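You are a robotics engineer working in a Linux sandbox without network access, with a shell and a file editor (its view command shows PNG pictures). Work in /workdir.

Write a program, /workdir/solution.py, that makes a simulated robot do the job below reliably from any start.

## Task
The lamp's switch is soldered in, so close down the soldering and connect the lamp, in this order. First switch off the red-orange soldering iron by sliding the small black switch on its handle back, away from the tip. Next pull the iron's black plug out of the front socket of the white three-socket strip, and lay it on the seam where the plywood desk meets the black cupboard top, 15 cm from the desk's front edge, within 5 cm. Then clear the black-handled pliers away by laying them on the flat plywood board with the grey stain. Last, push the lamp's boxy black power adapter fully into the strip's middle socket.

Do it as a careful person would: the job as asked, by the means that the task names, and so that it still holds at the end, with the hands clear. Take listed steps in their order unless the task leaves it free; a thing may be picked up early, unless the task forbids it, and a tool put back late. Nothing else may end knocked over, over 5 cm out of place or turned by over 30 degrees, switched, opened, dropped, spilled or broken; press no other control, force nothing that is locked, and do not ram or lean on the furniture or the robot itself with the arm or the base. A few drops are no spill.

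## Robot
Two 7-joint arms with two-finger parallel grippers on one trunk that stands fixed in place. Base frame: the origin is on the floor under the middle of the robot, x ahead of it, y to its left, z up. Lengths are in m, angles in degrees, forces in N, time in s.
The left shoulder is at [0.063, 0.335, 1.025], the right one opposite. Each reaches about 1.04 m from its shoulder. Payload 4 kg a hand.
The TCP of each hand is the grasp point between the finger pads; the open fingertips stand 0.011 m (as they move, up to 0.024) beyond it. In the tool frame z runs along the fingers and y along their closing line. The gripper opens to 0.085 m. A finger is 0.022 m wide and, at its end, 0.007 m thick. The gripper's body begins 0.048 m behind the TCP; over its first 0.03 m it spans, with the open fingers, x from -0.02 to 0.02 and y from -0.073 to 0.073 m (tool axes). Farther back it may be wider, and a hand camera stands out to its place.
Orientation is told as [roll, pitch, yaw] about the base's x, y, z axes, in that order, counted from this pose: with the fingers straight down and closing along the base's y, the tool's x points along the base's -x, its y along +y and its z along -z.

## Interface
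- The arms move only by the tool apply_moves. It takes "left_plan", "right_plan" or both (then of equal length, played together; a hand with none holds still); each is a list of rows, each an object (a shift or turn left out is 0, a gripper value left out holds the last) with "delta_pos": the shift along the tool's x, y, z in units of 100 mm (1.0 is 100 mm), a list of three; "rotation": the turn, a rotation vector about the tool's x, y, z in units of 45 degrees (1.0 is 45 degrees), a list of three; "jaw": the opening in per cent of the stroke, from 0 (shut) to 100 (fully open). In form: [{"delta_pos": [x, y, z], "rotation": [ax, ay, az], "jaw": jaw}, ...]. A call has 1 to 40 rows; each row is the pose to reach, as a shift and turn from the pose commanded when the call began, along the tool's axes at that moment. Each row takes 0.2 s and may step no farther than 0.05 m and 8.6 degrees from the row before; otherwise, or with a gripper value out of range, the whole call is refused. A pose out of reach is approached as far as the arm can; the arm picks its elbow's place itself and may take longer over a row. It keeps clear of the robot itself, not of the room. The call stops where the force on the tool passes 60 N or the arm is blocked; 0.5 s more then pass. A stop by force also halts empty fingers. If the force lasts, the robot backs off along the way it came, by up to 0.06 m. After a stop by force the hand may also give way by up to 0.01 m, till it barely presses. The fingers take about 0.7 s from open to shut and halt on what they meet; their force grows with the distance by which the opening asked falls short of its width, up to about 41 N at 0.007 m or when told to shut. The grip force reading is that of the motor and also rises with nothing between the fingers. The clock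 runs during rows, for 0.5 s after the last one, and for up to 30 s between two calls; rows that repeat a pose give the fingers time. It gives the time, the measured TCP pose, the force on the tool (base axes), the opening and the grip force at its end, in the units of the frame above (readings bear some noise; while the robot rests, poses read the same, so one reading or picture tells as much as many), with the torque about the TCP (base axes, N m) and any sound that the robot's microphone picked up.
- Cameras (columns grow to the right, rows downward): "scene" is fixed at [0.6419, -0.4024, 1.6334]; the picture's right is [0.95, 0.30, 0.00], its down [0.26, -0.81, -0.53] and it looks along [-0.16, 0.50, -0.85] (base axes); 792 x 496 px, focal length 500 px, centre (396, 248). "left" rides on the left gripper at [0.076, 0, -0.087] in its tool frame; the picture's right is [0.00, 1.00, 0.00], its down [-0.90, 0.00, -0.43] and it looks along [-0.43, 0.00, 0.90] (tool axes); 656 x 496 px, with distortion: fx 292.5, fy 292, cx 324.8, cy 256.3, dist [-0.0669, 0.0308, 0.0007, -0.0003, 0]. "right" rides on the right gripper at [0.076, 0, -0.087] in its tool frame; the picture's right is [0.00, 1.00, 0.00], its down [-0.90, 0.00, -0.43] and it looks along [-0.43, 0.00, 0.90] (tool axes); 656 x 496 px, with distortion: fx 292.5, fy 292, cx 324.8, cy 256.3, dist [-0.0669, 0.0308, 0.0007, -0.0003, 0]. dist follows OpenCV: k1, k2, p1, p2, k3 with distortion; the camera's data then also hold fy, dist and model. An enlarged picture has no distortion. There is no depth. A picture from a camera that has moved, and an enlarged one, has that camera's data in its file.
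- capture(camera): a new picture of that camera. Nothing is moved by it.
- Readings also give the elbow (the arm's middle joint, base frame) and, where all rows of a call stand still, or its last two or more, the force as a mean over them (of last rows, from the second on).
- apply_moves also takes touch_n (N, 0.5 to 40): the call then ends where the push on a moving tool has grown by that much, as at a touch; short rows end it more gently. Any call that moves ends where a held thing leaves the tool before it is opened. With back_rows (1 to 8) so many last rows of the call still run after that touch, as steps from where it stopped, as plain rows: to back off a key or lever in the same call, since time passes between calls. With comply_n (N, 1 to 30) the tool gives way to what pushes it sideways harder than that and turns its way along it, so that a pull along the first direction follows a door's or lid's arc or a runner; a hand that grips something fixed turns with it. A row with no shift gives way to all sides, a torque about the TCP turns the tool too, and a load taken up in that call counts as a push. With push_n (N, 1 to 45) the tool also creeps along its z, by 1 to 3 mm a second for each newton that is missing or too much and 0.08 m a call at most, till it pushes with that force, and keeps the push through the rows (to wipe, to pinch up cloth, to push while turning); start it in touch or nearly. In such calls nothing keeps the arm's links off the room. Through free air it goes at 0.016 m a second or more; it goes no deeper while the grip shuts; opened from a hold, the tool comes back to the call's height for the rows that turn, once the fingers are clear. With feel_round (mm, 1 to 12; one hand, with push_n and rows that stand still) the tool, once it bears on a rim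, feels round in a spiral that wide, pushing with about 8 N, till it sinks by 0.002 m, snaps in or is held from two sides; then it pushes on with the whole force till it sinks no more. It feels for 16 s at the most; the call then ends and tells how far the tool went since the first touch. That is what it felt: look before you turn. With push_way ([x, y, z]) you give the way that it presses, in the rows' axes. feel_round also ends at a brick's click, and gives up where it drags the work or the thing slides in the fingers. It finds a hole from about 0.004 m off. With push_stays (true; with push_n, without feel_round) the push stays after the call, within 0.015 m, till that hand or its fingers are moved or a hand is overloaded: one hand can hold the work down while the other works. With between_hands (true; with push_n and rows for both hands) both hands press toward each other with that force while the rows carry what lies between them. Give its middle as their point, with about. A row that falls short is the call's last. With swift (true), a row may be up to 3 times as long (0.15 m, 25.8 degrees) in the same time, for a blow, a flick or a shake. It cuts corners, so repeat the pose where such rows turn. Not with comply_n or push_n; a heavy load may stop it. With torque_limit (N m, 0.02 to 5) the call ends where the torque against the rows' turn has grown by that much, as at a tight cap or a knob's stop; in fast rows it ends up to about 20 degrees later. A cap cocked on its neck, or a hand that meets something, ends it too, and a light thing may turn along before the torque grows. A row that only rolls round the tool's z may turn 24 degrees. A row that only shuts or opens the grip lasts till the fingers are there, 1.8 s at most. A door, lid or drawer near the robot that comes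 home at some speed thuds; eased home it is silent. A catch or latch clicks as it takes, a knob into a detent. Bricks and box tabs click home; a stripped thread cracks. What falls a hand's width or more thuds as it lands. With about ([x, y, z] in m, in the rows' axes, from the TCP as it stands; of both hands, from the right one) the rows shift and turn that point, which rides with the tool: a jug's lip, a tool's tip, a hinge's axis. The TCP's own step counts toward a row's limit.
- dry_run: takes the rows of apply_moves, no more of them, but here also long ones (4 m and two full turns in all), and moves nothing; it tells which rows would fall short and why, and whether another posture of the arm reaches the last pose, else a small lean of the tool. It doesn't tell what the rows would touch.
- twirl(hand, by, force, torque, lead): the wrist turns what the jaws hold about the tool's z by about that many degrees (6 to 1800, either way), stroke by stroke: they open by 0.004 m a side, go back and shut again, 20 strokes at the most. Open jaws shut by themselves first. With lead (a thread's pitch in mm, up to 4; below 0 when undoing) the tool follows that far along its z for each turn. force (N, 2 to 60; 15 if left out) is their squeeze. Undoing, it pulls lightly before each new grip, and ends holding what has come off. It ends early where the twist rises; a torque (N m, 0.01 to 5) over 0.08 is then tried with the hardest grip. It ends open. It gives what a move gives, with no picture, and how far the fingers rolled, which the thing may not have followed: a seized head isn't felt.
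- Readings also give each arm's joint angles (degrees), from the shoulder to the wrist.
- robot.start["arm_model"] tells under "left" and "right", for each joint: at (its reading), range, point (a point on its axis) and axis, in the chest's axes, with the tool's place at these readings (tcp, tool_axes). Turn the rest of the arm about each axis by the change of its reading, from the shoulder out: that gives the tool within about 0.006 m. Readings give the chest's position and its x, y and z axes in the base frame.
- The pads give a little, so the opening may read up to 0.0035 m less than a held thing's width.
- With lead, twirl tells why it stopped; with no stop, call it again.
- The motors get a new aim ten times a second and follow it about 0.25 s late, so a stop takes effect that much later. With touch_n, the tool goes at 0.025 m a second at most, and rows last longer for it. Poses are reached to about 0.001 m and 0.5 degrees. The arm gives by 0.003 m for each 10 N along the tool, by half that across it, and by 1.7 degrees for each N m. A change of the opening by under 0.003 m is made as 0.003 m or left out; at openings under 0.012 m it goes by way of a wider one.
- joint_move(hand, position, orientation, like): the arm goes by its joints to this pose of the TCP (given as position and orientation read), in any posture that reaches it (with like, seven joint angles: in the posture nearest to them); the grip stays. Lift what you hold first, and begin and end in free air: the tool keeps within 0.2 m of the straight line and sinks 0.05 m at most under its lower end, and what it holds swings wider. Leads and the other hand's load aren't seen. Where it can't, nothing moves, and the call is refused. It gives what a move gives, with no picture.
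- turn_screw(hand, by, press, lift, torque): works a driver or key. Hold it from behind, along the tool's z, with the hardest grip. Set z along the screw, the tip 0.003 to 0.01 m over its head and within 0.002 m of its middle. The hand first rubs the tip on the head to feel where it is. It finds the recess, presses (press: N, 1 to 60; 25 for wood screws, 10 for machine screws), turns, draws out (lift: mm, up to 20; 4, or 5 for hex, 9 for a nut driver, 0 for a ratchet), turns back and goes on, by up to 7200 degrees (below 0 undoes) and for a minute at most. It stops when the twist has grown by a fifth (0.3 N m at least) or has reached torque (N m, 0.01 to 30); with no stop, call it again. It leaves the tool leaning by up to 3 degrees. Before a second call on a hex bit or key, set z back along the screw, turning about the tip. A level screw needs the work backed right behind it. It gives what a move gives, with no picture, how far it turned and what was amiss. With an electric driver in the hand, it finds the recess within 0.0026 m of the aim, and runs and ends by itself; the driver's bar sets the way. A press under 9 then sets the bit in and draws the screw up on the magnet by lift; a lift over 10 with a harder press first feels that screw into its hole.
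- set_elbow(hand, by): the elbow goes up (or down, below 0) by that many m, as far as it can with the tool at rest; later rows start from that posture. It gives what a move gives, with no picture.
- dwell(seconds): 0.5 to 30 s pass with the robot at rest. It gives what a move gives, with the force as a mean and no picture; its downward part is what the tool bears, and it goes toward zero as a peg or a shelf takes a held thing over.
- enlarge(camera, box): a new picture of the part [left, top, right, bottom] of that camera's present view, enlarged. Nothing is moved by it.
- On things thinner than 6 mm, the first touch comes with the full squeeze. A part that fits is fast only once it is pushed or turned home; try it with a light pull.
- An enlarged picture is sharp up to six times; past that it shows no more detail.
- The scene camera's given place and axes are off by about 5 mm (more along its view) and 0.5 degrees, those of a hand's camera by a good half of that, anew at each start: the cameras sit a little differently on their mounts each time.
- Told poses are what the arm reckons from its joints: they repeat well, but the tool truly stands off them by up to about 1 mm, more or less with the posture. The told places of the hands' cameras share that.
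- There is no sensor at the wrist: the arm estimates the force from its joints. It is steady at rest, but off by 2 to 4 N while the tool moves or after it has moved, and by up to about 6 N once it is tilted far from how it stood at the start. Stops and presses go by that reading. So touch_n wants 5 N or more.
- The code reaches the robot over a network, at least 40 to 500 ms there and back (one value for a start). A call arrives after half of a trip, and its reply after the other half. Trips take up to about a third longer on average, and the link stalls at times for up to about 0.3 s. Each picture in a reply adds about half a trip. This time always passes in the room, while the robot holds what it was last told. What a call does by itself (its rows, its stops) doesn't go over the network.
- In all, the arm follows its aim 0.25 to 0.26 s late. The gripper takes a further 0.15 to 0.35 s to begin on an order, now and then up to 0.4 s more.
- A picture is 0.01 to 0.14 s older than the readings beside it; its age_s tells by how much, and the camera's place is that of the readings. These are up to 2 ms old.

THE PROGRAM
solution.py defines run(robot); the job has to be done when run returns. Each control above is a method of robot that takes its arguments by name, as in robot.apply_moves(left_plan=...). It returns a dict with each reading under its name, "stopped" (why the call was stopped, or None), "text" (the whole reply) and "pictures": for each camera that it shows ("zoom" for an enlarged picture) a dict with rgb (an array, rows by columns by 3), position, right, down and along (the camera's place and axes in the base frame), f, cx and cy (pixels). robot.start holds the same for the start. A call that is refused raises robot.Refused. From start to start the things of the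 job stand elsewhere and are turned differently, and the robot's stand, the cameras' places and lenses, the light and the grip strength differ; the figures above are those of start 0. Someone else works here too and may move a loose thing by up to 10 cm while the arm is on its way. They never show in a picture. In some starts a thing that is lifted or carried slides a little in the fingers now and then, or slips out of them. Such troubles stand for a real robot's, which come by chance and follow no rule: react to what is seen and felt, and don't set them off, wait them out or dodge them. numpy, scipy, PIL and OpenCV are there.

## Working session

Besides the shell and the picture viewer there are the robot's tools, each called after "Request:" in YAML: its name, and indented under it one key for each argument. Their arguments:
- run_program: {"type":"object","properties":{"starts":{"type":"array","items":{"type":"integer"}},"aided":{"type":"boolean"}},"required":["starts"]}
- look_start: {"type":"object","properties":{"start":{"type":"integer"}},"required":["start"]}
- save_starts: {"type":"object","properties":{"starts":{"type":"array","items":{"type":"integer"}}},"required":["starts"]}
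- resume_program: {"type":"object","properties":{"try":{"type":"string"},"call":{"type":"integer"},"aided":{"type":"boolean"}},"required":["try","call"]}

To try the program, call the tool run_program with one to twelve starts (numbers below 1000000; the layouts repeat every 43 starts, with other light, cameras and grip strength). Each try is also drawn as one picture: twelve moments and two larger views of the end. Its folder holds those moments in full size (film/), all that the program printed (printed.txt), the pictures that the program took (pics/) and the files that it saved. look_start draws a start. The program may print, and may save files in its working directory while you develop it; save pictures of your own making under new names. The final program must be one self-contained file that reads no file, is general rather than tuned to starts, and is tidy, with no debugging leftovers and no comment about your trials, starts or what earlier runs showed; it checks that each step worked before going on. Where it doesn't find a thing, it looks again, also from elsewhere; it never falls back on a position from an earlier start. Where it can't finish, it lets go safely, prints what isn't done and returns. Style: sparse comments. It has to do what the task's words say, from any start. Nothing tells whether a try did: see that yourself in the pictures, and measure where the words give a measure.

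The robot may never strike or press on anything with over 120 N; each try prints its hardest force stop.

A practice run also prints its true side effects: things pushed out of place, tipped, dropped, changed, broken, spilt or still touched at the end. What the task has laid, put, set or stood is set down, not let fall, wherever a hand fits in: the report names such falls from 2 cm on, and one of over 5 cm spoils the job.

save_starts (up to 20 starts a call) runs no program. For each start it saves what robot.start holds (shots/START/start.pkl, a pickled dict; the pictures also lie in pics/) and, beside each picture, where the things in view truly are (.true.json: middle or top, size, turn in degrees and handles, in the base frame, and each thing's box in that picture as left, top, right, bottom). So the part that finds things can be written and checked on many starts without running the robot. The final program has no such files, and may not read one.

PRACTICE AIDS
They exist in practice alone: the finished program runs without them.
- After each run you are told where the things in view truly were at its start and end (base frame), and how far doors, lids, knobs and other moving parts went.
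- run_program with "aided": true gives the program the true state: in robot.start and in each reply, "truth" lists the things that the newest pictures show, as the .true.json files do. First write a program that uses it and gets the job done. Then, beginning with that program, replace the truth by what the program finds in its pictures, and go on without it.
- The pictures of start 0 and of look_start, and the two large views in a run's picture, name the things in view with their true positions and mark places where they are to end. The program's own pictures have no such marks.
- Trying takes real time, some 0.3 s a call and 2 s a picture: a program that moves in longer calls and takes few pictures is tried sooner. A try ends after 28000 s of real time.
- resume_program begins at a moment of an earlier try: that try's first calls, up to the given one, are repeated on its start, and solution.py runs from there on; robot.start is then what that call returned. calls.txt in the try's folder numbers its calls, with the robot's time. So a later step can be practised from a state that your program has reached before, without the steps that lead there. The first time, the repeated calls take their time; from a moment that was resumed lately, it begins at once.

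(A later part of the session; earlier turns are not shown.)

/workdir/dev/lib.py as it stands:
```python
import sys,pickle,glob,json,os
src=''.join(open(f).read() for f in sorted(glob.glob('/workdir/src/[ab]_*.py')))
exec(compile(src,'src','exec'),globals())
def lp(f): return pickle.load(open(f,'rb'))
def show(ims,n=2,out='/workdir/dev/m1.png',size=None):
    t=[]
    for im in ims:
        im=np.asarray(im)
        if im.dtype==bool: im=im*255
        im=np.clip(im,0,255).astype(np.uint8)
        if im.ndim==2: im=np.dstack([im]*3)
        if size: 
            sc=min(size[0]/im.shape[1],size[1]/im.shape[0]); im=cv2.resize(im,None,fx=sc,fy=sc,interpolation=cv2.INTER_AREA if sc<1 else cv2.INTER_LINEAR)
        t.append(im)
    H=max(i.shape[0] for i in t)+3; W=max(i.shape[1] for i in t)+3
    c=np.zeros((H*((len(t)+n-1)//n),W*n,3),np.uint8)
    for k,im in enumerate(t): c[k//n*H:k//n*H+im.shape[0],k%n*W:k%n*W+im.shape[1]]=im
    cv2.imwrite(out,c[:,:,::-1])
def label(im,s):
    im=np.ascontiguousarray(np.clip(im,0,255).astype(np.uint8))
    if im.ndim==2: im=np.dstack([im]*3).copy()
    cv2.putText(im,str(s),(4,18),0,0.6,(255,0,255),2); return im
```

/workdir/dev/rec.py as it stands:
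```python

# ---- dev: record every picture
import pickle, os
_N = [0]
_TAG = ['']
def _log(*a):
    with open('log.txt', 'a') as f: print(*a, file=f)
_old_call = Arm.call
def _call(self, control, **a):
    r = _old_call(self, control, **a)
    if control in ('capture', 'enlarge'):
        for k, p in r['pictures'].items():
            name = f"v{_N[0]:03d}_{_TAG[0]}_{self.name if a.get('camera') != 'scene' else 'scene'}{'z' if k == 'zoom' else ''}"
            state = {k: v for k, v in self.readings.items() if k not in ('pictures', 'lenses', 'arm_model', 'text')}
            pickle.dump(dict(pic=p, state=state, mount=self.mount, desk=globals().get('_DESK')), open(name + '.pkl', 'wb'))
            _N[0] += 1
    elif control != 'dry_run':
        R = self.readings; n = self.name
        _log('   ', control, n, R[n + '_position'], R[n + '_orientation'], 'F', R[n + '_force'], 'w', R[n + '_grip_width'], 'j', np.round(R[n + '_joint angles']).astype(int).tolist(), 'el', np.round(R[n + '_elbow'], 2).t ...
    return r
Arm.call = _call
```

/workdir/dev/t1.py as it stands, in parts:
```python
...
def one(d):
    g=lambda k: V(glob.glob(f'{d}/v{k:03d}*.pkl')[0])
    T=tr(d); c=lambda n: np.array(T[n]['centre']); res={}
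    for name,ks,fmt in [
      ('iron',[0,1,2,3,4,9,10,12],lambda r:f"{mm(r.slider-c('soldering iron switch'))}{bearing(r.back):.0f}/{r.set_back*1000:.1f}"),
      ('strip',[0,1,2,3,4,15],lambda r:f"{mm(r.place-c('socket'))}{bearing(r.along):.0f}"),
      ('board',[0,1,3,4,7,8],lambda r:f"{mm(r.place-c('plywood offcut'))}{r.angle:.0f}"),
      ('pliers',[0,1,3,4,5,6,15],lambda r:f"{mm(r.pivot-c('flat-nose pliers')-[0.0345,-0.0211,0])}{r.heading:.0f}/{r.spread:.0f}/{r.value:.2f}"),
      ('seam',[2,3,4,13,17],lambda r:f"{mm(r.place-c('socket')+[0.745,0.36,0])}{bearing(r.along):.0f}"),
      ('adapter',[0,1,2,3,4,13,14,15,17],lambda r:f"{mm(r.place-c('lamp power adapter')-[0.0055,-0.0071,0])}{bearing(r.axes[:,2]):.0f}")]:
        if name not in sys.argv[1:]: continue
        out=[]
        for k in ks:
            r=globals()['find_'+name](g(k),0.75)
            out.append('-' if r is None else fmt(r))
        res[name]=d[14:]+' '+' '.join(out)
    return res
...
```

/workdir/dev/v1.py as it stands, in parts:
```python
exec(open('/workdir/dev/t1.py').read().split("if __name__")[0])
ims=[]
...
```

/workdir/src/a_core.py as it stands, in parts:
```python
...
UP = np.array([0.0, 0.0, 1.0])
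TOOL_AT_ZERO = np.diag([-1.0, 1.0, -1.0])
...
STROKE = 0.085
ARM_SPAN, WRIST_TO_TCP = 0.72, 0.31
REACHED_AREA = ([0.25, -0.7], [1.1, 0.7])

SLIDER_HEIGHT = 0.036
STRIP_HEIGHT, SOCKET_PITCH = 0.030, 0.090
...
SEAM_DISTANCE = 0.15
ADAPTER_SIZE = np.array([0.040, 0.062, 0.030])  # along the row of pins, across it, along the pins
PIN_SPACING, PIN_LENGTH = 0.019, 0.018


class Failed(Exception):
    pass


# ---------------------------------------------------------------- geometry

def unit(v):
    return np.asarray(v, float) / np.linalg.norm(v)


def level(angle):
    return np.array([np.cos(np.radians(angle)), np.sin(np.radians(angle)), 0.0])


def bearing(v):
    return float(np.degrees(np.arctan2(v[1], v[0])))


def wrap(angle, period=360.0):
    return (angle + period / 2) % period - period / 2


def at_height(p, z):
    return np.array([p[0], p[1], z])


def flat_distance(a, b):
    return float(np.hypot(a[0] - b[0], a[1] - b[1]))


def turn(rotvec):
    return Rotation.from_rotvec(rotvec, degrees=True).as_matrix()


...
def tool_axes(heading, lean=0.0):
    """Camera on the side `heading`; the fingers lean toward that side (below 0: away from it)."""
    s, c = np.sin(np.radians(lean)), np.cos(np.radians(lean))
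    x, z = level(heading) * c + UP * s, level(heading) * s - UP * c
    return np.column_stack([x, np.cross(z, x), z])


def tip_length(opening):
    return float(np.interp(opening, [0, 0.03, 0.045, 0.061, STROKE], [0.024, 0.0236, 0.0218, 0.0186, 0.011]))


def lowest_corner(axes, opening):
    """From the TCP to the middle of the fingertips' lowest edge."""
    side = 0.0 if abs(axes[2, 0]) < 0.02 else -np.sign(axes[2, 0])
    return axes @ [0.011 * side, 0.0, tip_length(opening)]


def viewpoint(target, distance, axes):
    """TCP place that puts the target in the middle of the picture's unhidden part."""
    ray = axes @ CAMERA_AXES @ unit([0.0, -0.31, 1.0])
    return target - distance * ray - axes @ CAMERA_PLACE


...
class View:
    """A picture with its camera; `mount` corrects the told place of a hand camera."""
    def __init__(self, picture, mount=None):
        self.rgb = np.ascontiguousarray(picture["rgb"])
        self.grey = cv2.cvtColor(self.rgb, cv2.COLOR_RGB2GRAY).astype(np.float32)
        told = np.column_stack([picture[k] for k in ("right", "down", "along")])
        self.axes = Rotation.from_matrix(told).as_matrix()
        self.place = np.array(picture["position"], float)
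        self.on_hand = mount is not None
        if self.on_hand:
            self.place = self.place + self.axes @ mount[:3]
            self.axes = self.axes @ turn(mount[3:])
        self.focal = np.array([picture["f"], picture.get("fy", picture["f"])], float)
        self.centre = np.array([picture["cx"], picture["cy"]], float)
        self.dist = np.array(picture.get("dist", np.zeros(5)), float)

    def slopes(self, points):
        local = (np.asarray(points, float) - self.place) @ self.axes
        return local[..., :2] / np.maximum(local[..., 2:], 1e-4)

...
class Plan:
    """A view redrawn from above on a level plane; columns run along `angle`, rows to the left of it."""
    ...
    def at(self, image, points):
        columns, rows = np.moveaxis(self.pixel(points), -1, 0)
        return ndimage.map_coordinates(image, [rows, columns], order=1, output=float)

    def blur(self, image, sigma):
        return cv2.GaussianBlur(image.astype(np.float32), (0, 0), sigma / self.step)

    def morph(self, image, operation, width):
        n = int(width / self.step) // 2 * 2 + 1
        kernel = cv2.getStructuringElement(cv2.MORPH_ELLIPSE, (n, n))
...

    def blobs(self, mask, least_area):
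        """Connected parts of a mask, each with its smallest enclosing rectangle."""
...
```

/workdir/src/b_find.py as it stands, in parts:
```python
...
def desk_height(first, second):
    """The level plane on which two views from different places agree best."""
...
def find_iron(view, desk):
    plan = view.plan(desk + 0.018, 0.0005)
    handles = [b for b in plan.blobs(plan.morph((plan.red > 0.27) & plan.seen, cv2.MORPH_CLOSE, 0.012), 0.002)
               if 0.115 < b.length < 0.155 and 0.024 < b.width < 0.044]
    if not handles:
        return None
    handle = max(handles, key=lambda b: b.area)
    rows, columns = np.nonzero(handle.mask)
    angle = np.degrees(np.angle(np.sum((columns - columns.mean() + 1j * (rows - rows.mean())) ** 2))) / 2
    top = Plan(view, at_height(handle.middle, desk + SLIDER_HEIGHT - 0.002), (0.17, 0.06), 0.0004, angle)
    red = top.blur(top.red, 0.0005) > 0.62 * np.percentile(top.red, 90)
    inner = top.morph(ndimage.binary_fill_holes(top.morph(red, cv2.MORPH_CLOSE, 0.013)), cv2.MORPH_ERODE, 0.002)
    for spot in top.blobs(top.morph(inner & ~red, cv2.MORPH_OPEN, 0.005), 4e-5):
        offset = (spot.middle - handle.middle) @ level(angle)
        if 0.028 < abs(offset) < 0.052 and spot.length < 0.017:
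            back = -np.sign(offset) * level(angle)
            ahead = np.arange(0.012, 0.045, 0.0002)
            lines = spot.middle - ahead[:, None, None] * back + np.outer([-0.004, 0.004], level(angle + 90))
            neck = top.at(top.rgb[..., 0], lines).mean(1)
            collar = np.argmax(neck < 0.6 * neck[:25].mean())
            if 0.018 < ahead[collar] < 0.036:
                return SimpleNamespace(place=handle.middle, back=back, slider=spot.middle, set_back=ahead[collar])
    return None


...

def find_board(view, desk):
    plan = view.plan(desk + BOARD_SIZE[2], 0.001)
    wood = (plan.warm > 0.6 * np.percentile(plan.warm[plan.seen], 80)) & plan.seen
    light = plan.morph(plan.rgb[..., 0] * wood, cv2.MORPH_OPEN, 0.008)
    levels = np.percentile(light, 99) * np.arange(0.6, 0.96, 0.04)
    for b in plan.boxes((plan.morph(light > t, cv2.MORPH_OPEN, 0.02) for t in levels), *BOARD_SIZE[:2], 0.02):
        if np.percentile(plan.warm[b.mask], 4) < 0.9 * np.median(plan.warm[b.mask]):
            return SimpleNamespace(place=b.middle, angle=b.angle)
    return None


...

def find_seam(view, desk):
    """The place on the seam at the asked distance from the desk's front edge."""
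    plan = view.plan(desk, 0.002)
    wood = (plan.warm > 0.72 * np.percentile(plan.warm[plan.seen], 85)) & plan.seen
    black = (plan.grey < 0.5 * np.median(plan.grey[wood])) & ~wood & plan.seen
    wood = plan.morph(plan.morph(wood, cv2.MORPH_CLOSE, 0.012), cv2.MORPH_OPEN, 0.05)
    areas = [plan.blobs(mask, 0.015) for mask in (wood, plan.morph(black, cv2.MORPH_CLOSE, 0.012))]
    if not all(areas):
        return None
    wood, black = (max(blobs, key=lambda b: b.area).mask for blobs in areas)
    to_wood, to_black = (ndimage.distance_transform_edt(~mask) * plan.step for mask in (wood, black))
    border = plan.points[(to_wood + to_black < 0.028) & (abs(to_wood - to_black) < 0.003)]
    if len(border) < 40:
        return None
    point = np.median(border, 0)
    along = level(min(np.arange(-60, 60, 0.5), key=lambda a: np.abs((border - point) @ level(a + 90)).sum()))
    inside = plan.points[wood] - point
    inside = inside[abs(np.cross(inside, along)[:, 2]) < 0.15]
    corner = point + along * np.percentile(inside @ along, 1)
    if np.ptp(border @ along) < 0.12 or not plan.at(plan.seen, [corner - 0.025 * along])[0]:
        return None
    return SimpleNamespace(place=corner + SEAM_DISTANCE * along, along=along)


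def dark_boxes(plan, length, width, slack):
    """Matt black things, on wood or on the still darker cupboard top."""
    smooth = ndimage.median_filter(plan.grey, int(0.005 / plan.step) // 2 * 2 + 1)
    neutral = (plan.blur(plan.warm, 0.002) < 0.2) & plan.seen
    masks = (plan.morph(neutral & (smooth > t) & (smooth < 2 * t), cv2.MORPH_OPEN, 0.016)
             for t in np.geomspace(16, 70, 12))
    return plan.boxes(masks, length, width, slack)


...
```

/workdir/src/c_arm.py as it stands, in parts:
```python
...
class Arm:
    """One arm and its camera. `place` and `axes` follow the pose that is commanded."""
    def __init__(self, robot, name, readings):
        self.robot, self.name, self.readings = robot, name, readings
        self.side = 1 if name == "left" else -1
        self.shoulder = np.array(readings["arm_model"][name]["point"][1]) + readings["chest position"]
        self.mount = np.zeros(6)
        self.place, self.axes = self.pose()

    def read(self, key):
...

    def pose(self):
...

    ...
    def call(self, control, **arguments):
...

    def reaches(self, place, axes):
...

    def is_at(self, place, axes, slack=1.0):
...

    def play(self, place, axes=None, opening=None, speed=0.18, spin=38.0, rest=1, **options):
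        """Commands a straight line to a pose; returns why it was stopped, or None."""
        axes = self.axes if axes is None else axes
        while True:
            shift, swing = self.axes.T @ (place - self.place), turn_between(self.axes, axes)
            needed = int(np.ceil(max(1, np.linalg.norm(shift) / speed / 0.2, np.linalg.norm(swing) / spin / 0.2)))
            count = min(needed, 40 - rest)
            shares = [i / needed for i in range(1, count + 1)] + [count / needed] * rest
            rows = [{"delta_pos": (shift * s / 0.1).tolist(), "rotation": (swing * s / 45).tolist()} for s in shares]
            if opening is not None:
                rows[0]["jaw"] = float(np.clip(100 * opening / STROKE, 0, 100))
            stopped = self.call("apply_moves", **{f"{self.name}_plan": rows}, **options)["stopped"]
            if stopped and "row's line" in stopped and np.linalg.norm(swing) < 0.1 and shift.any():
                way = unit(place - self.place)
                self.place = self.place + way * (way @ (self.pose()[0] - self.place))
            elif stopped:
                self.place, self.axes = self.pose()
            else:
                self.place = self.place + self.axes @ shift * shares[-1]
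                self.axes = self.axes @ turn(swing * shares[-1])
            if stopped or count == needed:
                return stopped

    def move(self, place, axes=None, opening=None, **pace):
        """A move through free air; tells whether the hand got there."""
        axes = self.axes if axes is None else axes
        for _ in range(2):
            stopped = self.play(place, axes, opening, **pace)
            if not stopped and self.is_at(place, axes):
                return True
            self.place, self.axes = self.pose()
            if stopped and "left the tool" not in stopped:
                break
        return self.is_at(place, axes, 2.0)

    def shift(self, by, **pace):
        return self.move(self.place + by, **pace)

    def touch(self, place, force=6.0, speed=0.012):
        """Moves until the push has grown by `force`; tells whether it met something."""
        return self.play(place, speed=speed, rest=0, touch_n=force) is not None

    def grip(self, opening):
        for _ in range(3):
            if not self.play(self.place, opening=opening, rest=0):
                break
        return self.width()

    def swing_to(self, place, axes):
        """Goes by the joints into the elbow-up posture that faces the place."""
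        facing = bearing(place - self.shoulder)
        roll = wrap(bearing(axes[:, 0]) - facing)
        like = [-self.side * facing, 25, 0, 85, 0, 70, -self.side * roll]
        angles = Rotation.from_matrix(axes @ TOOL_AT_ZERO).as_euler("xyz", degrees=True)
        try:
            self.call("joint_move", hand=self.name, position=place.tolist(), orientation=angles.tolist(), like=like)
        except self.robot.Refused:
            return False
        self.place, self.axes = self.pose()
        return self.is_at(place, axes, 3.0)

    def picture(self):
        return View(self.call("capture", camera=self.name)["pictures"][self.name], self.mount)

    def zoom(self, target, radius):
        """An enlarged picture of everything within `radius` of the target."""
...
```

View /workdir/dev/m1.png

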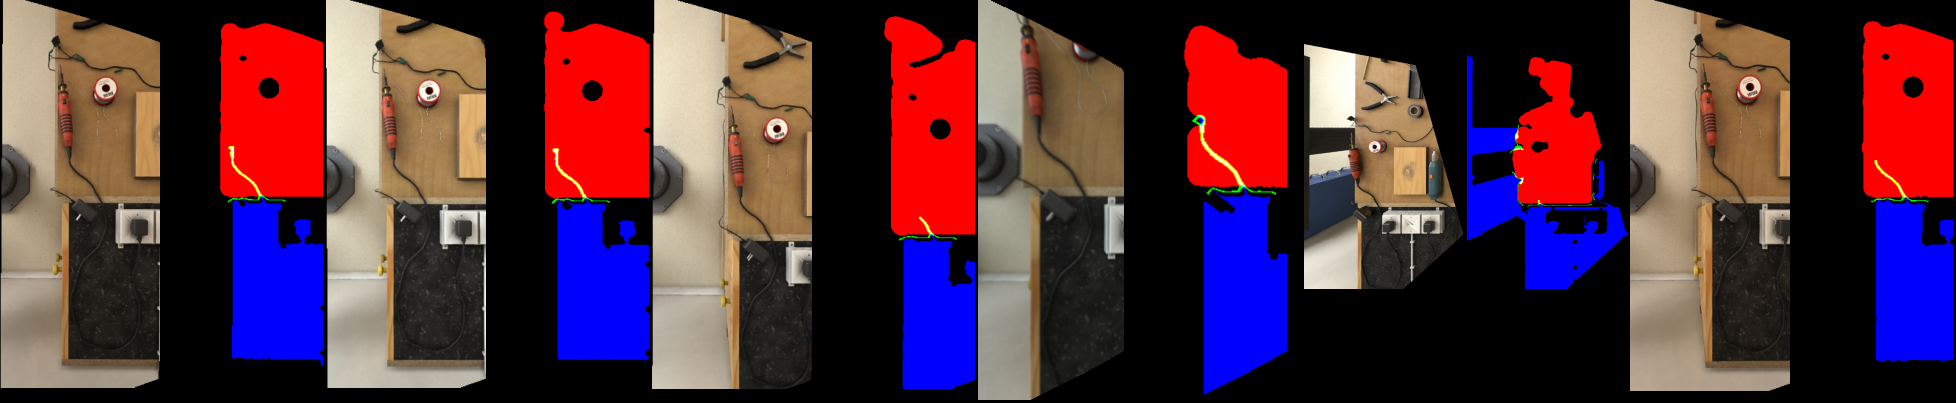

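```bash
cd /workdir && python3 - <<'E'
s=open('src/b_find.py').read()
a=s.index("def find_seam"); b=s.index("def dark_boxes")
s=s[:a]+'''def find_seam(view, desk):
    """The place on the seam at the asked distance from the desk's front edge."""
    plan = view.plan(desk, 0.002)
    wood = (plan.warm > 0.72 * np.percentile(plan.warm[plan.seen], 85)) & plan.seen
    black = (plan.grey < 0.5 * np.median(plan.grey[wood])) & ~wood & plan.seen
    areas = [plan.blobs(plan.morph(plan.morph(mask, cv2.MORPH_CLOSE, 0.014), cv2.MORPH_OPEN, 0.04), 0.015)
             for mask in (wood, black)]
    if not all(areas):
        return None
    wood, black = (max(blobs, key=lambda b: b.area).mask for blobs in areas)
    gap = ndimage.distance_transform_edt(~black) * plan.step
    edge = wood & ~ndimage.binary_erosion(wood) & (gap < 0.12)
    if edge.sum() * plan.step < 0.15:
        return None
    border, point = plan.points[edge], np.median(plan.points[edge], 0)
    along = level(min(np.arange(-45, 45, 0.5), key=lambda a: np.minimum(abs((border - point) @ level(a + 90)), 0.005).sum()))
    across = np.cross(UP, along) * np.sign((plan.points[black].mean(0) - point) @ np.cross(UP, along))
    inside = plan.points[wood] - point
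    corner = point + along * np.percentile(inside[inside @ across > -0.15] @ along, 0.5)
    if np.mean(abs((border - point) @ across) < 0.004) < 0.35 or not plan.at(plan.seen, [corner - 0.025 * along])[0]:
        return None
    return SimpleNamespace(place=corner + SEAM_DISTANCE * along + across * gap[edge].min() / 2, across=across)


'''+s[b:]
open('src/b_find.py','w').write(s)
s=open('dev/t1.py').read()
s=s.replace("+[0.745,0.36,0])}{bearing(r.along):.0f}","+[0.745,0.36,0])}{bearing(r.across):.0f}")
open('dev/t1.py','w').write(s)
E
python3 dev/t1.py seam
```

```text
seam
   11 [604,287]90 [604,286]90 - [604,283]90 [604,283]91
   13 [606,285]90 [607,286]90 [605,271]90 [608,283]89 [606,285]90
   14 [604,287]90 - [603,285]90 [604,286]90 [604,285]91
   15 [599,285]90 - [615,271]90 [607,283]88 [605,284]90
   16 [600,286]90 - [598,283]90 [601,286]90 [600,286]90
   2 [593,280]91 [599,282]90 [603,285]90 [598,283]90 [599,283]90
   24 [603,286]90 - [603,297]90 [601,289]90 [600,289]91
   26 [598,287]90 [598,289]90 [591,284]90 [598,287]90 [599,287]90
   3 [605,286]90 [609,287]90 [595,291]90 [607,285]89 [602,286]92
   4 [603,290]90 - [601,271]90 [602,290]90 [603,287]91
   6 [603,291]90 - [597,282]90 [602,290]90 [602,289]90
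   7 [608,287]90 - [601,283]90 [607,287]90 [608,286]90
1.1504223346710205
```

```bash
cd /workdir && python3 - <<'E'
s=open('src/b_find.py').read()
s=s.replace("if 0.115 < b.length < 0.155 and","if 0.09 < b.length < 0.155 and").replace("if 0.028 < abs(offset) < 0.052 and spot.length < 0.017:","if abs(offset) > 0.01 and spot.length < 0.017:")
s=s.replace('''def find_board(''','''def socket_marks(view, socket):
    """Where a free socket's two holes and two screws appear on the plane of its face."""
    plan = Plan(view, socket.place, (0.08, 0.12), 0.00025, bearing(socket.along))
    grey = plan.blur(plan.grey, 0.0003)
    dark = 1 - grey / np.maximum(plan.morph(grey, cv2.MORPH_CLOSE, 0.01), 1)
    marks, soft = SOCKET_MARKS[:, :2] @ plan.basis, plan.blur(dark, 0.0015)
    middles = plan.points[np.linalg.norm(plan.points - socket.place, axis=-1) < 0.022][::3]
    fits = np.min([plan.at(soft, middles + mark) for mark in marks], 0)
    if fits.max() < 0.07:
        return None
    found = []
    for mark, share in zip(middles[fits.argmax()] + marks, (0.35, 0.35, 0.6, 0.6)):
        for _ in range(3):
            near = np.linalg.norm(plan.points - mark, axis=-1) < 0.004
            mark = plan.points[near & (dark > share * dark[near].max())].mean(0)
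        found.append(mark)
    return np.array(found)


def fit_socket(sightings, socket):
    """The socket's pose and the camera's true seat on the hand that explain all sightings best."""
    def residuals(p):
        marks = socket.place + p[6:9] + SOCKET_MARKS @ turn(UP * p[9]).T
        terms = [p[:3] / 0.003, p[3:6] / 0.35, p[6:9] / 0.02]
        for view, seen in sightings:
            local = ((marks - view.told_place) @ view.told_axes - p[:3]) @ turn(p[3:6])
            miss = local[:, :2] - view.slopes(seen) * local[:, 2:]
            terms += [miss.mean(0) / 0.0005, (miss - miss.mean(0)).ravel() / 0.00015]
        return np.concatenate(terms)

    p = optimize.least_squares(residuals, np.r_[np.zeros(9), bearing(socket.along)], loss="soft_l1",
                               x_scale=[0.003] * 3 + [0.3] * 3 + [0.003] * 3 + [1]).x
    return SimpleNamespace(place=socket.place + p[6:9], along=level(p[9])), p[:6]


def find_board(''')
s+='''

def adapter_outline(centre, axes, eye):
    """Points on the adapter's outline as seen from `eye`, and the way outward at each."""
    core, local_eye, points, outward = ADAPTER_SIZE / 2 - ADAPTER_ROUNDING, (eye - centre) @ axes, [], []
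    for i, j, k in ((0, 1, 2), (1, 2, 0), (2, 0, 1)):
        for signs in ((1, 1), (1, -1), (-1, 1), (-1, -1)):
            edge = signs * core[[i, j]]
            sight = local_eye[[i, j]] - edge
            grazing = np.arccos(ADAPTER_ROUNDING / np.linalg.norm(sight))
            for angle in np.arctan2(sight[1], sight[0]) + np.array([grazing, -grazing]):
                normal = np.zeros(3)
                normal[[i, j]] = np.cos(angle), np.sin(angle)
                if np.all(normal[[i, j]] * signs >= 0):
                    line = np.zeros((12, 3))
                    line[:, [i, j]], line[:, k] = edge, np.linspace(-core[k], core[k], 12)
                    points.append(line + ADAPTER_ROUNDING * normal)
                    outward.append(np.tile(normal, (12, 1)))
    return centre + np.concatenate(points) @ axes.T, np.concatenate(outward) @ axes.T
'''
open('src/b_find.py','w').write(s)
s=open('src/a_core.py').read()
s=s.replace("PIN_SPACING, PIN_LENGTH = 0.019, 0.018\n","""ADAPTER_ROUNDING = 0.004
PIN_SPACING, PIN_LENGTH = 0.019, 0.018
SOCKET_MARKS = np.array([[PIN_SPACING / 2, 0, 0], [-PIN_SPACING / 2, 0, 0], [0, 0.031, 0], [0, -0.031, 0]])
PLUG_HEIGHT = 0.024
""")
s=s.replace('''        self.axes = Rotation.from_matrix(told).as_matrix()
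        self.place = np.array(picture["position"], float)
''','''        self.axes = self.told_axes = Rotation.from_matrix(told).as_matrix()
        self.place = self.told_place = np.array(picture["position"], float)
''')
s=s.replace('''class Failed(Exception):
    pass
''','''class Failed(Exception):
    """The job can't go on."""


class Missed(Exception):
    """This attempt at a step went wrong; another may work."""
''')
open('src/a_core.py','w').write(s)

s=open('src/c_arm.py').read()
s=s.replace('''        self.mount = np.zeros(6)
''','''        self.mount = np.zeros(6)
        self.load = 0.0
''')
s=s.replace('''            if stopped or count == needed:
''','''            if self.load and self.width() < self.load - 0.007:
                self.load = 0.0
                raise Missed("it slipped out of the fingers")
            if stopped or count == needed:
''')
a=s.index("    def move(self"); b=s.index("    def picture(self)")
s=s[:a]+'''    def move(self, place, axes=None, opening=None, **pace):
        """A move through free air."""
        axes = self.axes if axes is None else axes
        for _ in range(2):
            stopped = self.play(place, axes, opening, **pace)
            if not stopped and self.is_at(place, axes):
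                return
            self.place, self.axes = self.pose()
            if stopped and "left the tool" not in stopped:
                break
        if not self.is_at(place, axes, 2.5):
            raise Missed(f"the {self.name} hand didn't get to its place")

    def travel(self, place, axes, opening=None, **pace):
        """Like move, but turns the way round that the wrist allows."""
        middle = bearing(place - self.shoulder) + self.tuck
        now, then = (wrap(bearing(a[:, 1]) + 90 - middle) for a in (self.axes, axes))
        if abs(then - now) > 140:
            self.play(at_height((self.place + place) / 2, max(self.place[2], place[2])),
                      tool_axes(middle + (now + then) / 2, 5), opening, rest=0)
        self.move(place, axes, opening, **pace)

    def trim(self, place):
        """Takes out what is left of the error after a move."""
        for _ in range(3):
            error = place - self.pose()[0]
            if np.linalg.norm(error) > 0.0005:
                self.play(self.place + error)

    def touch(self, place, force=6.0, speed=0.012):
        """Moves until the push has grown by `force`; tells whether it met something."""
        return self.play(place, speed=speed, rest=0, touch_n=force) is not None

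    def grip(self, opening):
        self.load = 0.0
        for _ in range(3):
            if not self.play(self.place, opening=opening, rest=0):
                break
        return self.width()

    def close_on(self, least, most):
        width = self.grip(0.0)
        if not least < width < most:
            raise Missed("the grip missed")
        self.load = width

    def let_go(self, by=0.012):
        self.grip(min(self.width() + by, STROKE))
        self.move(self.place - 0.025 * self.axes[:, 2] + 0.005 * UP, speed=0.06)
        self.move(self.place + 0.07 * UP)

    def make_ready(self, place, axes):
        """Goes by the joints into an elbow-up posture, without the upper arm leaning outward on the way."""
        swivel, lean = self.read("joint angles")[:2]
        if lean < 0 and swivel > 10:
            self.call("set_elbow", hand=self.name, by=0.2)
            self.place, self.axes = self.pose()
            self.play(at_height(self.shoulder + 0.34 * unit(self.place - self.shoulder), 1.1))
        facing = bearing(place - self.shoulder)
        like = np.array([-self.side * facing, 25, 0, 85, 0, 75, self.side * facing]) + self.tuck * TUCKED
        if lean < 0 and swivel <= 10 and self.tuck:
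            like[:3] = like[0] - 180, -like[1], like[2] - 180
        angles = Rotation.from_matrix(axes @ TOOL_AT_ZERO).as_euler("xyz", degrees=True)
        self.call("joint_move", hand=self.name, position=place.tolist(), orientation=angles.tolist(), like=like.tolist())
        self.place, self.axes = self.pose()
        self.travel(place, axes, STROKE)

    def park(self):
        self.travel(np.array([0.44, 0.3 * self.side, 1.1]), tool_axes(0, 12), STROKE)

    def look_at(self, target, distance=0.3, heading=0.0, tilt=0):
        """Points the camera at the target from straight above, or as steeply as the arm reaches."""
        for tilt in range(tilt, 61, 4):
            axes = turn(tilt * level(bearing(target - self.shoulder) - 90)) @ tool_axes(heading, 8)
            if self.reaches(viewpoint(target, distance, axes), axes):
                break
        self.travel(viewpoint(target, distance, axes), axes, STROKE)

'''+s[b:]
s=s.replace('''        self.shoulder = ''','''        self.tuck = 30 if name == "left" else 0  # the elbow on the wall's side is kept swung inward
        self.shoulder = ''')
open('src/c_arm.py','w').write(s)
s=open('src/a_core.py').read()
s=s.replace("REACHED_AREA =","TUCKED = np.array([1.0, 0.0, 2.0, 0.0, -0.7, 0.0, 0.7])  # joint degrees for each degree of an elbow's swing\nREACHED_AREA =",1)
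open('src/a_core.py','w').write(s)
E
cat > src/d_job.py <<'E'


# ---------------------------------------------------------------- the job

FINDERS = {"iron": (find_iron, 0.07), "strip": (find_strip, 0.15), "seam": (find_seam, 0.2),
           "pliers": (find_pliers, 0.11), "board": (find_board, 0.14), "adapter": (find_adapter, 0.055)}


class Job:
    def __init__(self, robot):
        readings = dict(robot.start, lenses=robot.start["pictures"])
        self.left, self.right = (Arm(robot, name, readings) for name in ("left", "right"))
        self.desk, self.socket, self.seen = None, None, {}

    def overview(self, arm, distances=(0.46, 0.66)):
        for x in distances:
            arm.travel(np.array([x, 0.2 * arm.side, 1.12]), tool_axes(0, 12), STROKE)
            yield arm.picture()

    def spot(self, name, view):
        found = FINDERS[name][0](view, self.desk)
        if found:
            self.seen[name] = found
        return found

    def search(self, name):
        """Looks over the whole desk with both hands' cameras, then with the scene camera."""
        arms = (self.right, self.left) if name in ("pliers", "board") else (self.left, self.right)
        for arm in arms:
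            arm.park()
        for arm in arms:
            found = any(self.spot(name, view) for view in self.overview(arm, (0.56, 0.68, 0.4)))
            arm.park()
            if found:
                return self.seen[name]
        if not self.spot(name, View(self.left.call("capture", camera="scene")["pictures"]["scene"])):
            raise Missed(f"the {name} can't be seen")
        return self.seen[name]

    def locate(self, arm, name):
        """A close look at a thing, following it if it is no longer where it was."""
        for _ in range(4):
            expected = (self.seen.pop(name, None) or self.search(name)).place
            arm.look_at(expected)
            found = self.spot(name, arm.zoom(expected, FINDERS[name][1]))
            if found and flat_distance(found.place, expected) < 0.015:
                return found
            self.seen.pop(name, None)
            self.spot(name, arm.picture())
        raise Missed(f"the {name} can't be made out")

    def survey(self):
        for arm in (self.right, self.left):
            arm.make_ready(np.array([0.5, 0.24 * arm.side, 1.12]), tool_axes(0, 12))
        views = {arm: list(self.overview(arm)) for arm in (self.right, self.left)}
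        self.right.park()
        self.desk = np.mean([desk_height(*pair) for pair in views.values()])
        for name in FINDERS:
            arm = self.right if name in ("pliers", "board") else self.left
            any(self.spot(name, view) for view in views[arm])
        self.measure_socket(self.seen.get("strip") or self.search("strip"))

    def measure_socket(self, socket):
        """Sights the middle socket from several sides, which also fixes the desk's height and the left camera."""
        sightings = []
        for distance, heading, tilt in ((0.26, 0, 0), (0.18, 40, 8), (0.2, 100, 12), (0.26, 160, 16), (0.16, 175, 36)):
            self.left.look_at(socket.place, distance, bearing(socket.along) + heading, tilt)
            view = self.left.zoom(socket.place, 0.055)
            marks = socket_marks(view, socket)
            if marks is not None:
                sightings.append((view, marks))
                socket, self.left.mount = fit_socket(sightings, socket)
        if len(sightings) < 3:
            raise Missed("the middle socket can't be made out")
        self.socket, self.desk = socket, socket.place[2] - STRIP_HEIGHT
        self.left.move(self.left.place + 0.1 * UP)

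    # -- the iron's switch

    def switch_off(self):
        iron = self.locate(self.left, "iron")
        if iron.set_back > SLIDER_OFF:
            return
        holder, pusher = (self.left, self.right) if iron.back[1] > 0 else (self.right, self.left)
        pusher.park()
        axes = tool_axes(bearing(iron.back), -35)
        place = at_height(iron.place + 0.04 * iron.back, self.desk + 0.028)
        holder.travel(place - 0.07 * axes[:, 2], axes, 0.055)
        if holder.touch(place, 8, 0.025):
            raise Missed("the hand met something above the iron")
        holder.close_on(0.022, 0.038)
        for force in (14, 26, 40, None):
            pusher.look_at(iron.slider, 0.24, wrap(bearing(iron.back) - 90, 180))
            iron = self.spot("iron", pusher.zoom(iron.slider + 0.03 * iron.back, 0.06))
            if not iron or iron.set_back > SLIDER_OFF or force is None:
                break
            self.push_slider(pusher, iron, force)
        pusher.park()
        holder.let_go(0.02)
        if self.locate(self.left, "iron").set_back < SLIDER_OFF:
            raise Missed("the iron's switch is still on")

    def push_slider(self, arm, iron, force):
        axes = tool_axes(wrap(bearing(iron.back) - 90, 180))
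        over = iron.slider + UP * (tip_length(0) + 0.002)
        arm.travel(over + 0.05 * UP, axes, 0.0)
        arm.move(over + 0.008 * UP)
        if arm.touch(over - 0.006 * UP, 5, 0.006):
            start = at_height(over - 0.02 * iron.back, arm.pose()[0][2] - 0.0025)
            arm.move(over + 0.008 * UP)
            arm.move(start + 0.008 * UP)
            if not arm.touch(start, 6):
                arm.trim(start)
                arm.touch(arm.place + (0.021 + force / 4000) * iron.back, force, 0.008)
                arm.move(arm.place - 0.008 * iron.back)
        arm.move(arm.place + 0.06 * UP)

    # -- the iron's plug

    def unplug(self):
        arm = self.left
        goal = self.seen.get("seam") or self.search("seam")
        front = self.socket.place - SOCKET_PITCH * self.socket.along
        arm.look_at(front)
        view = arm.zoom(front, 0.08)
        heading = bearing(self.socket.along) + 90
        place = front + UP * (PLUG_HEIGHT + 0.002)
        arm.travel(place + 0.06 * UP, tool_axes(heading), 0.06)
        if arm.touch(place, 8, 0.025):
            raise Missed("the hand met something above the plug")
        arm.close_on(0.03, 0.044)
        arm.move(place + 0.032 * UP, speed=0.015)
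        arm.picture()
        axes = tool_axes(heading, -35)
        spot = at_height(goal.place + 0.012 * level(heading), self.desk + 0.036)
        arm.move(at_height(spot, arm.place[2]), speed=0.08)
        arm.move(spot + 0.018 * UP, axes, speed=0.06)
        arm.picture()
        arm.touch(spot - 0.015 * UP, 5)
        arm.let_go()
        arm.look_at(goal.place)
        arm.zoom(goal.place, 0.08)

    # -- the pliers

    def clear_pliers(self):
        arm = self.right
        self.left.park()
        board = self.locate(arm, "board")
        pliers = self.locate(arm, "pliers")
        facing = bearing(board.place - arm.shoulder)
        slant = 11 + pliers.spread / 2
        side, laid = min(((side, board.angle + half) for side in (1, -1) for half in (0, 180)),
                         key=lambda c: abs(wrap(c[1] - c[0] * slant - facing)))
        half_axes = turn(UP * (pliers.heading - side * pliers.spread / 2))
        spot = pliers.pivot + half_axes @ [-0.066, side * 0.0194, 0]
        axes = tool_axes(pliers.heading - side * slant, 26)
        place = spot - lowest_corner(axes, 0.03) - 0.01 * level(pliers.heading - side * slant)
        arm.travel(place + 0.06 * UP, axes, 0.036)
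        arm.picture()
        arm.touch(place + 0.008 * UP, 6, 0.025)
        arm.touch(place - 0.008 * UP, 5, 0.008)
        arm.play(arm.pose()[0] + 0.001 * UP)
        arm.trim(arm.place)
        held = arm.pose()[0] - pliers.place
        arm.close_on(0.007, 0.024)
        arm.picture()
        arm.move(arm.place + 0.05 * UP, speed=0.06)
        arm.picture()
        swing = turn(UP * wrap(laid - pliers.heading))
        place = board.place + swing @ held
        arm.move(at_height(place, arm.place[2]), swing @ axes, speed=0.12)
        arm.picture()
        arm.touch(place - 0.006 * UP, 5)
        arm.let_go(0.016)
        arm.look_at(board.place)
        arm.zoom(board.place, 0.14)
        arm.park()

    # -- the lamp's adapter

    def plug_in(self):
        arm = self.left
        adapter = self.locate(arm, "adapter")
        axes = tool_axes(bearing(adapter.axes[:, 2]), 50)
        place = adapter.place - 0.026 * axes[:, 2]
        arm.travel(place - 0.03 * axes[:, 2] + 0.06 * UP, axes, 0.082)
        arm.picture()
        if arm.touch(place - 0.01 * axes[:, 2] + 0.015 * UP, 8, 0.025) or arm.touch(place, 8, 0.025):
            raise Missed("the hand met something above the adapter")
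        arm.trim(place)
        arm.zoom(adapter.place, 0.04)
        arm.close_on(0.056, 0.067)
        now, now_axes = arm.pose()
        centre, held_axes = (adapter.place - now) @ now_axes * [1, 0, 1], turn([0, 40, 0])
        arm.zoom(adapter.place, 0.04)
        arm.move(arm.place + 0.07 * UP, speed=0.06)
        arm.zoom(arm.place + arm.axes @ centre, 0.04)
        seated = tool_axes(bearing(self.socket.along) + 180)
        axes = seated @ held_axes.T
        place = self.socket.place + UP * (ADAPTER_SIZE[2] / 2 + PIN_LENGTH) - axes @ centre
        arm.move(at_height((arm.place + place) / 2, self.desk + 0.13), axes, speed=0.1, spin=30)
        arm.move(place + 0.03 * UP, speed=0.1)
        arm.move(place + 0.004 * UP, speed=0.05)
        arm.trim(place + 0.004 * UP)
        arm.zoom(arm.place + arm.axes @ centre, 0.04)
        arm.touch(arm.place - 0.012 * UP, 7, 0.006)
        arm.picture()
        if arm.pose()[0][2] > place[2] - 0.002:
            _log(arm.call("apply_moves", left_plan=[{}] * 3, push_n=12, feel_round=6, push_way=(-UP @ arm.axes).tolist())["text"])
            arm.place, arm.axes = arm.pose()
        arm.picture()
        _log(arm.call("apply_moves", left_plan=[{}] * 15, push_n=45, push_way=(-UP @ arm.axes).tolist())["text"])
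        arm.place, arm.axes = arm.pose()
        _log('depth', place[2] - arm.pose()[0][2])
        arm.picture()
        arm.let_go(0.02)
        arm.park()


def run(robot):
    job = Job(robot)
    for step in (job.survey, job.switch_off, job.unplug, job.clear_pliers, job.plug_in):
        _TAG[0] = step.__name__
        _log('==', step.__name__)
        step()
        _log('socket', job.socket, 'mount', job.left.mount, 'desk', job.desk)
E
sed -i 's/^SLIDER_HEIGHT = 0.036/SLIDER_HEIGHT = 0.036\nSLIDER_OFF = 0.028  # from the black collar to the middle of a slider that has gone back/' src/a_core.py
cat > dev/build.sh <<'E'
cd /workdir && cat src/a_core.py src/b_find.py src/c_arm.py dev/rec.py src/d_job.py $@ > solution.py && python3 -c "import ast;ast.parse(open('solution.py').read())"
E
sh dev/build.sh
```

```text
(no output)
```

Request:
run_program:
  starts: [2,15]
  aided: true

```text
start 2: the program crashed; ended at 48 s after 27 calls; force stops 0; side effects: none; picture: runs/013_start2/film.png
truly, at the start (base frame, m): soldering iron switch middle [0.518, -0.054, 0.784], slid to 0.007 (shut 0.0, open 0.007); soldering iron plug middle [0.705, 0.26, 0.783], turned -180.0 degrees; flat-nose pliers middle [0.624, -0.299, 0.756], turned -90.0 degrees; plywood offcut middle [0.78, 0.02, 0.759], turned -90.0 degrees; lamp power adapter middle [0.566, 0.225, 0.77], turned -58.0 degrees; socket middle [0.795, 0.26, 0.776], turned 180.0 degrees; wired switch rocker middle [0.492, -0.229, 0.765], turned to -8.0 degrees (shut -8.0, open 8.0); wired rocker switch middle [0.498, -0.222, 0.759], turned -36.0 degrees; pliers handle middle [0.618, -0.36, 0.755], turned to 41.0 degrees (shut 0.0, open 44.0); switch feed wire middle [0.487, -0.223,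 0.741]; switch wire middle [0.535, -0.194, 0.755]; lamp return wire middle [0.533, -0.189, 0.754]; twisted wire joint middle [0.483, -0.188, 0.751], turned 134.0 degrees; threaded heat-shrink sleeve middle [0.479, -0.224, 0.732], turned 165.0 degrees; threaded heat-shrink sleeve middle [0.559, -0.189, 0.757], turned -147.0 degrees; supply return wire middle [0.481, -0.207, 0.737]
truly, at the end (base frame, m): soldering iron switch middle [0.518, -0.054, 0.784], slid to 0.007 (shut 0.0, open 0.007); soldering iron plug middle [0.705, 0.26, 0.783], turned -180.0 degrees; flat-nose pliers middle [0.624, -0.299, 0.756], turned -90.0 degrees; plywood offcut middle [0.78, 0.02, 0.759], turned -90.0 degrees; lamp power adapter middle [0.566, 0.225, 0.77], turned -58.0 degrees; socket middle [0.795, 0.26, 0.776], turned 180.0 degrees; heat gun plug middle [0.885, 0.26, 0.783], turned 180.0 degrees; heat gun switch middle [0.9, 0.035, 0.797], slid to 0.0 (shut 0.0, open 0.009); heat gun middle [0.9, 0.033, 0.772], turned -90.0 degrees; soldering iron cord middle [0.626, 0.386, 0.757]; heat gun cord middle [0.929, 0.409, 0.757]; wired switch rocker middle [0.492, -0.229, 0.765], turned to -8.0 degrees (shut -8.0, open 8.0); wired rocker switch middle [0.498, -0.222, 0.759], turned -36.0 degrees; solder wire middle [0.61, -0.034, 0.751]; switch wire middle [0.535, -0.194, 0.755]; lamp return wire middle [0.533, -0.189, 0.754]
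truly, parts that move: soldering iron switch slides from 0 (shut) to 7 (open) mm: 7 at the start, 7 to 7 on the way, 7 at the end; wired switch rocker turns from -8 (shut) to 8 (open) degrees: -8 at the start, -8 to -8 on the way, -8 at the end; pliers handle turns from 0 (shut) to 44 (open) degrees: 41 at the start, 41 to 41 on the way, 41 at the end; heat gun switch slides from 0 (shut) to 9 (open) mm: 0 at the start, 0 to 0 on the way, 0 at the end
Traceback (most recent call last):
  File "solution.py", line 840, in run
    step()
    ~~~~^^
  File "solution.py", line 695, in switch_off
    iron = self.locate(self.left, "iron")
  File "solution.py", line 658, in locate
    arm.look_at(expected)
    ~~~~~~~~~~~^^^^^^^^^^
  File "solution.py", line 577, in look_at
    self.travel(viewpoint(target, distance, axes), axes, STROKE)
    ~~~~~~~~~~~^^^^^^^^^^^^^^^^^^^^^^^^^^^^^^^^^^^^^^^^^^^^^^^^^
  File "solution.py", line 521, in travel
    self.move(place, axes, opening, **pace)
    ~~~~~~~~~^^^^^^^^^^^^^^^^^^^^^^^^^^^^^^
  File "solution.py", line 512, in move
    raise Missed(f"the {self.name} hand didn't get to its place")
<run_path>.Missed: the left hand didn't get to its place

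start 15: the program crashed; ended at 59 s after 29 calls; force stops 0; side effects: none; picture: runs/013_start15/film.png
truly, at the start (base frame, m): soldering iron switch middle [0.418, -0.004, 0.784], slid to 0.007 (shut 0.0, open 0.007); soldering iron plug middle [0.605, 0.31, 0.783], turned -180.0 degrees; flat-nose pliers middle [0.524, -0.249, 0.756], turned -90.0 degrees; plywood offcut middle [0.68, 0.07, 0.759], turned -90.0 degrees; lamp power adapter middle [0.466, 0.275, 0.77], turned -58.0 degrees; socket middle [0.695, 0.31, 0.776], turned 180.0 degrees; soldering iron middle [0.42, 0.011, 0.766], turned -96.0 degrees; wired switch rocker middle [0.392, -0.179, 0.765], turned to -8.0 degrees (shut -8.0, open 8.0); lamp return wire middle [0.433, -0.139, 0.754]; switch wire middle [0.435, -0.144, 0.755]; wired rocker switch middle [0.398, -0.172, 0.759], turned -36.0 degrees; threaded heat-shrink sleeve middle [0.459, -0.139, 0.757], turned -147.0 degrees; threaded heat-shrink sleeve middle [0.455, -0.135, 0.753], turned -164.0 degrees; lamp lead fork middle [0.477, -0.121, 0.756], turned -131.0 degrees; solder spool middle [0.524, -0.043, 0.763], turned -20.0 degrees; supply return wire middle [0.381, -0.157, 0.737]
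truly, at the end (base frame, m): soldering iron switch middle [0.418, -0.004, 0.784], slid to 0.007 (shut 0.0, open 0.007); soldering iron plug middle [0.605, 0.31, 0.783], turned -180.0 degrees; flat-nose pliers middle [0.524, -0.249, 0.756], turned -90.0 degrees; plywood offcut middle [0.68, 0.07, 0.759], turned -90.0 degrees; lamp power adapter middle [0.466, 0.275, 0.77], turned -58.0 degrees; socket middle [0.695, 0.31, 0.776], turned 180.0 degrees; heat gun plug middle [0.785, 0.31, 0.783], turned 180.0 degrees; heat gun switch middle [0.8, 0.085, 0.797], slid to 0.0 (shut 0.0, open 0.009); heat gun middle [0.8, 0.083, 0.772], turned -90.0 degrees; soldering iron cord middle [0.526, 0.436, 0.757]; solder wire middle [0.51, 0.016, 0.751]; pliers handle middle [0.518, -0.31, 0.755], turned to 41.0 degrees (shut 0.0, open 44.0); wired switch rocker middle [0.392, -0.179, 0.765], turned to -8.0 degrees (shut -8.0, open 8.0); heat gun cord middle [0.829, 0.459, 0.757]; wired rocker switch middle [0.398, -0.172, 0.759], turned -36.0 degrees; soldering iron middle [0.42, 0.011, 0.766], turned -96.0 degrees
truly, parts that move: soldering iron switch slides from 0 (shut) to 7 (open) mm: 7 at the start, 7 to 7 on the way, 7 at the end; wired switch rocker turns from -8 (shut) to 8 (open) degrees: -8 at the start, -8 to -8 on the way, -8 at the end; pliers handle turns from 0 (shut) to 44 (open) degrees: 41 at the start, 41 to 41 on the way, 41 at the end; heat gun switch slides from 0 (shut) to 9 (open) mm: 0 at the start, 0 to 0 on the way, 0 at the end
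Traceback (most recent call last):
  File "solution.py", line 840, in run
    step()
    ~~~~^^
  File "solution.py", line 695, in switch_off
    iron = self.locate(self.left, "iron")
  File "solution.py", line 658, in locate
    arm.look_at(expected)
    ~~~~~~~~~~~^^^^^^^^^^
  File "solution.py", line 577, in look_at
    self.travel(viewpoint(target, distance, axes), axes, STROKE)
    ~~~~~~~~~~~^^^^^^^^^^^^^^^^^^^^^^^^^^^^^^^^^^^^^^^^^^^^^^^^^
  File "solution.py", line 521, in travel
    self.move(place, axes, opening, **pace)
    ~~~~~~~~~^^^^^^^^^^^^^^^^^^^^^^^^^^^^^^
  File "solution.py", line 512, in move
    raise Missed(f"the {self.name} hand didn't get to its place")
<run_path>.Missed: the left hand didn't get to its place
```

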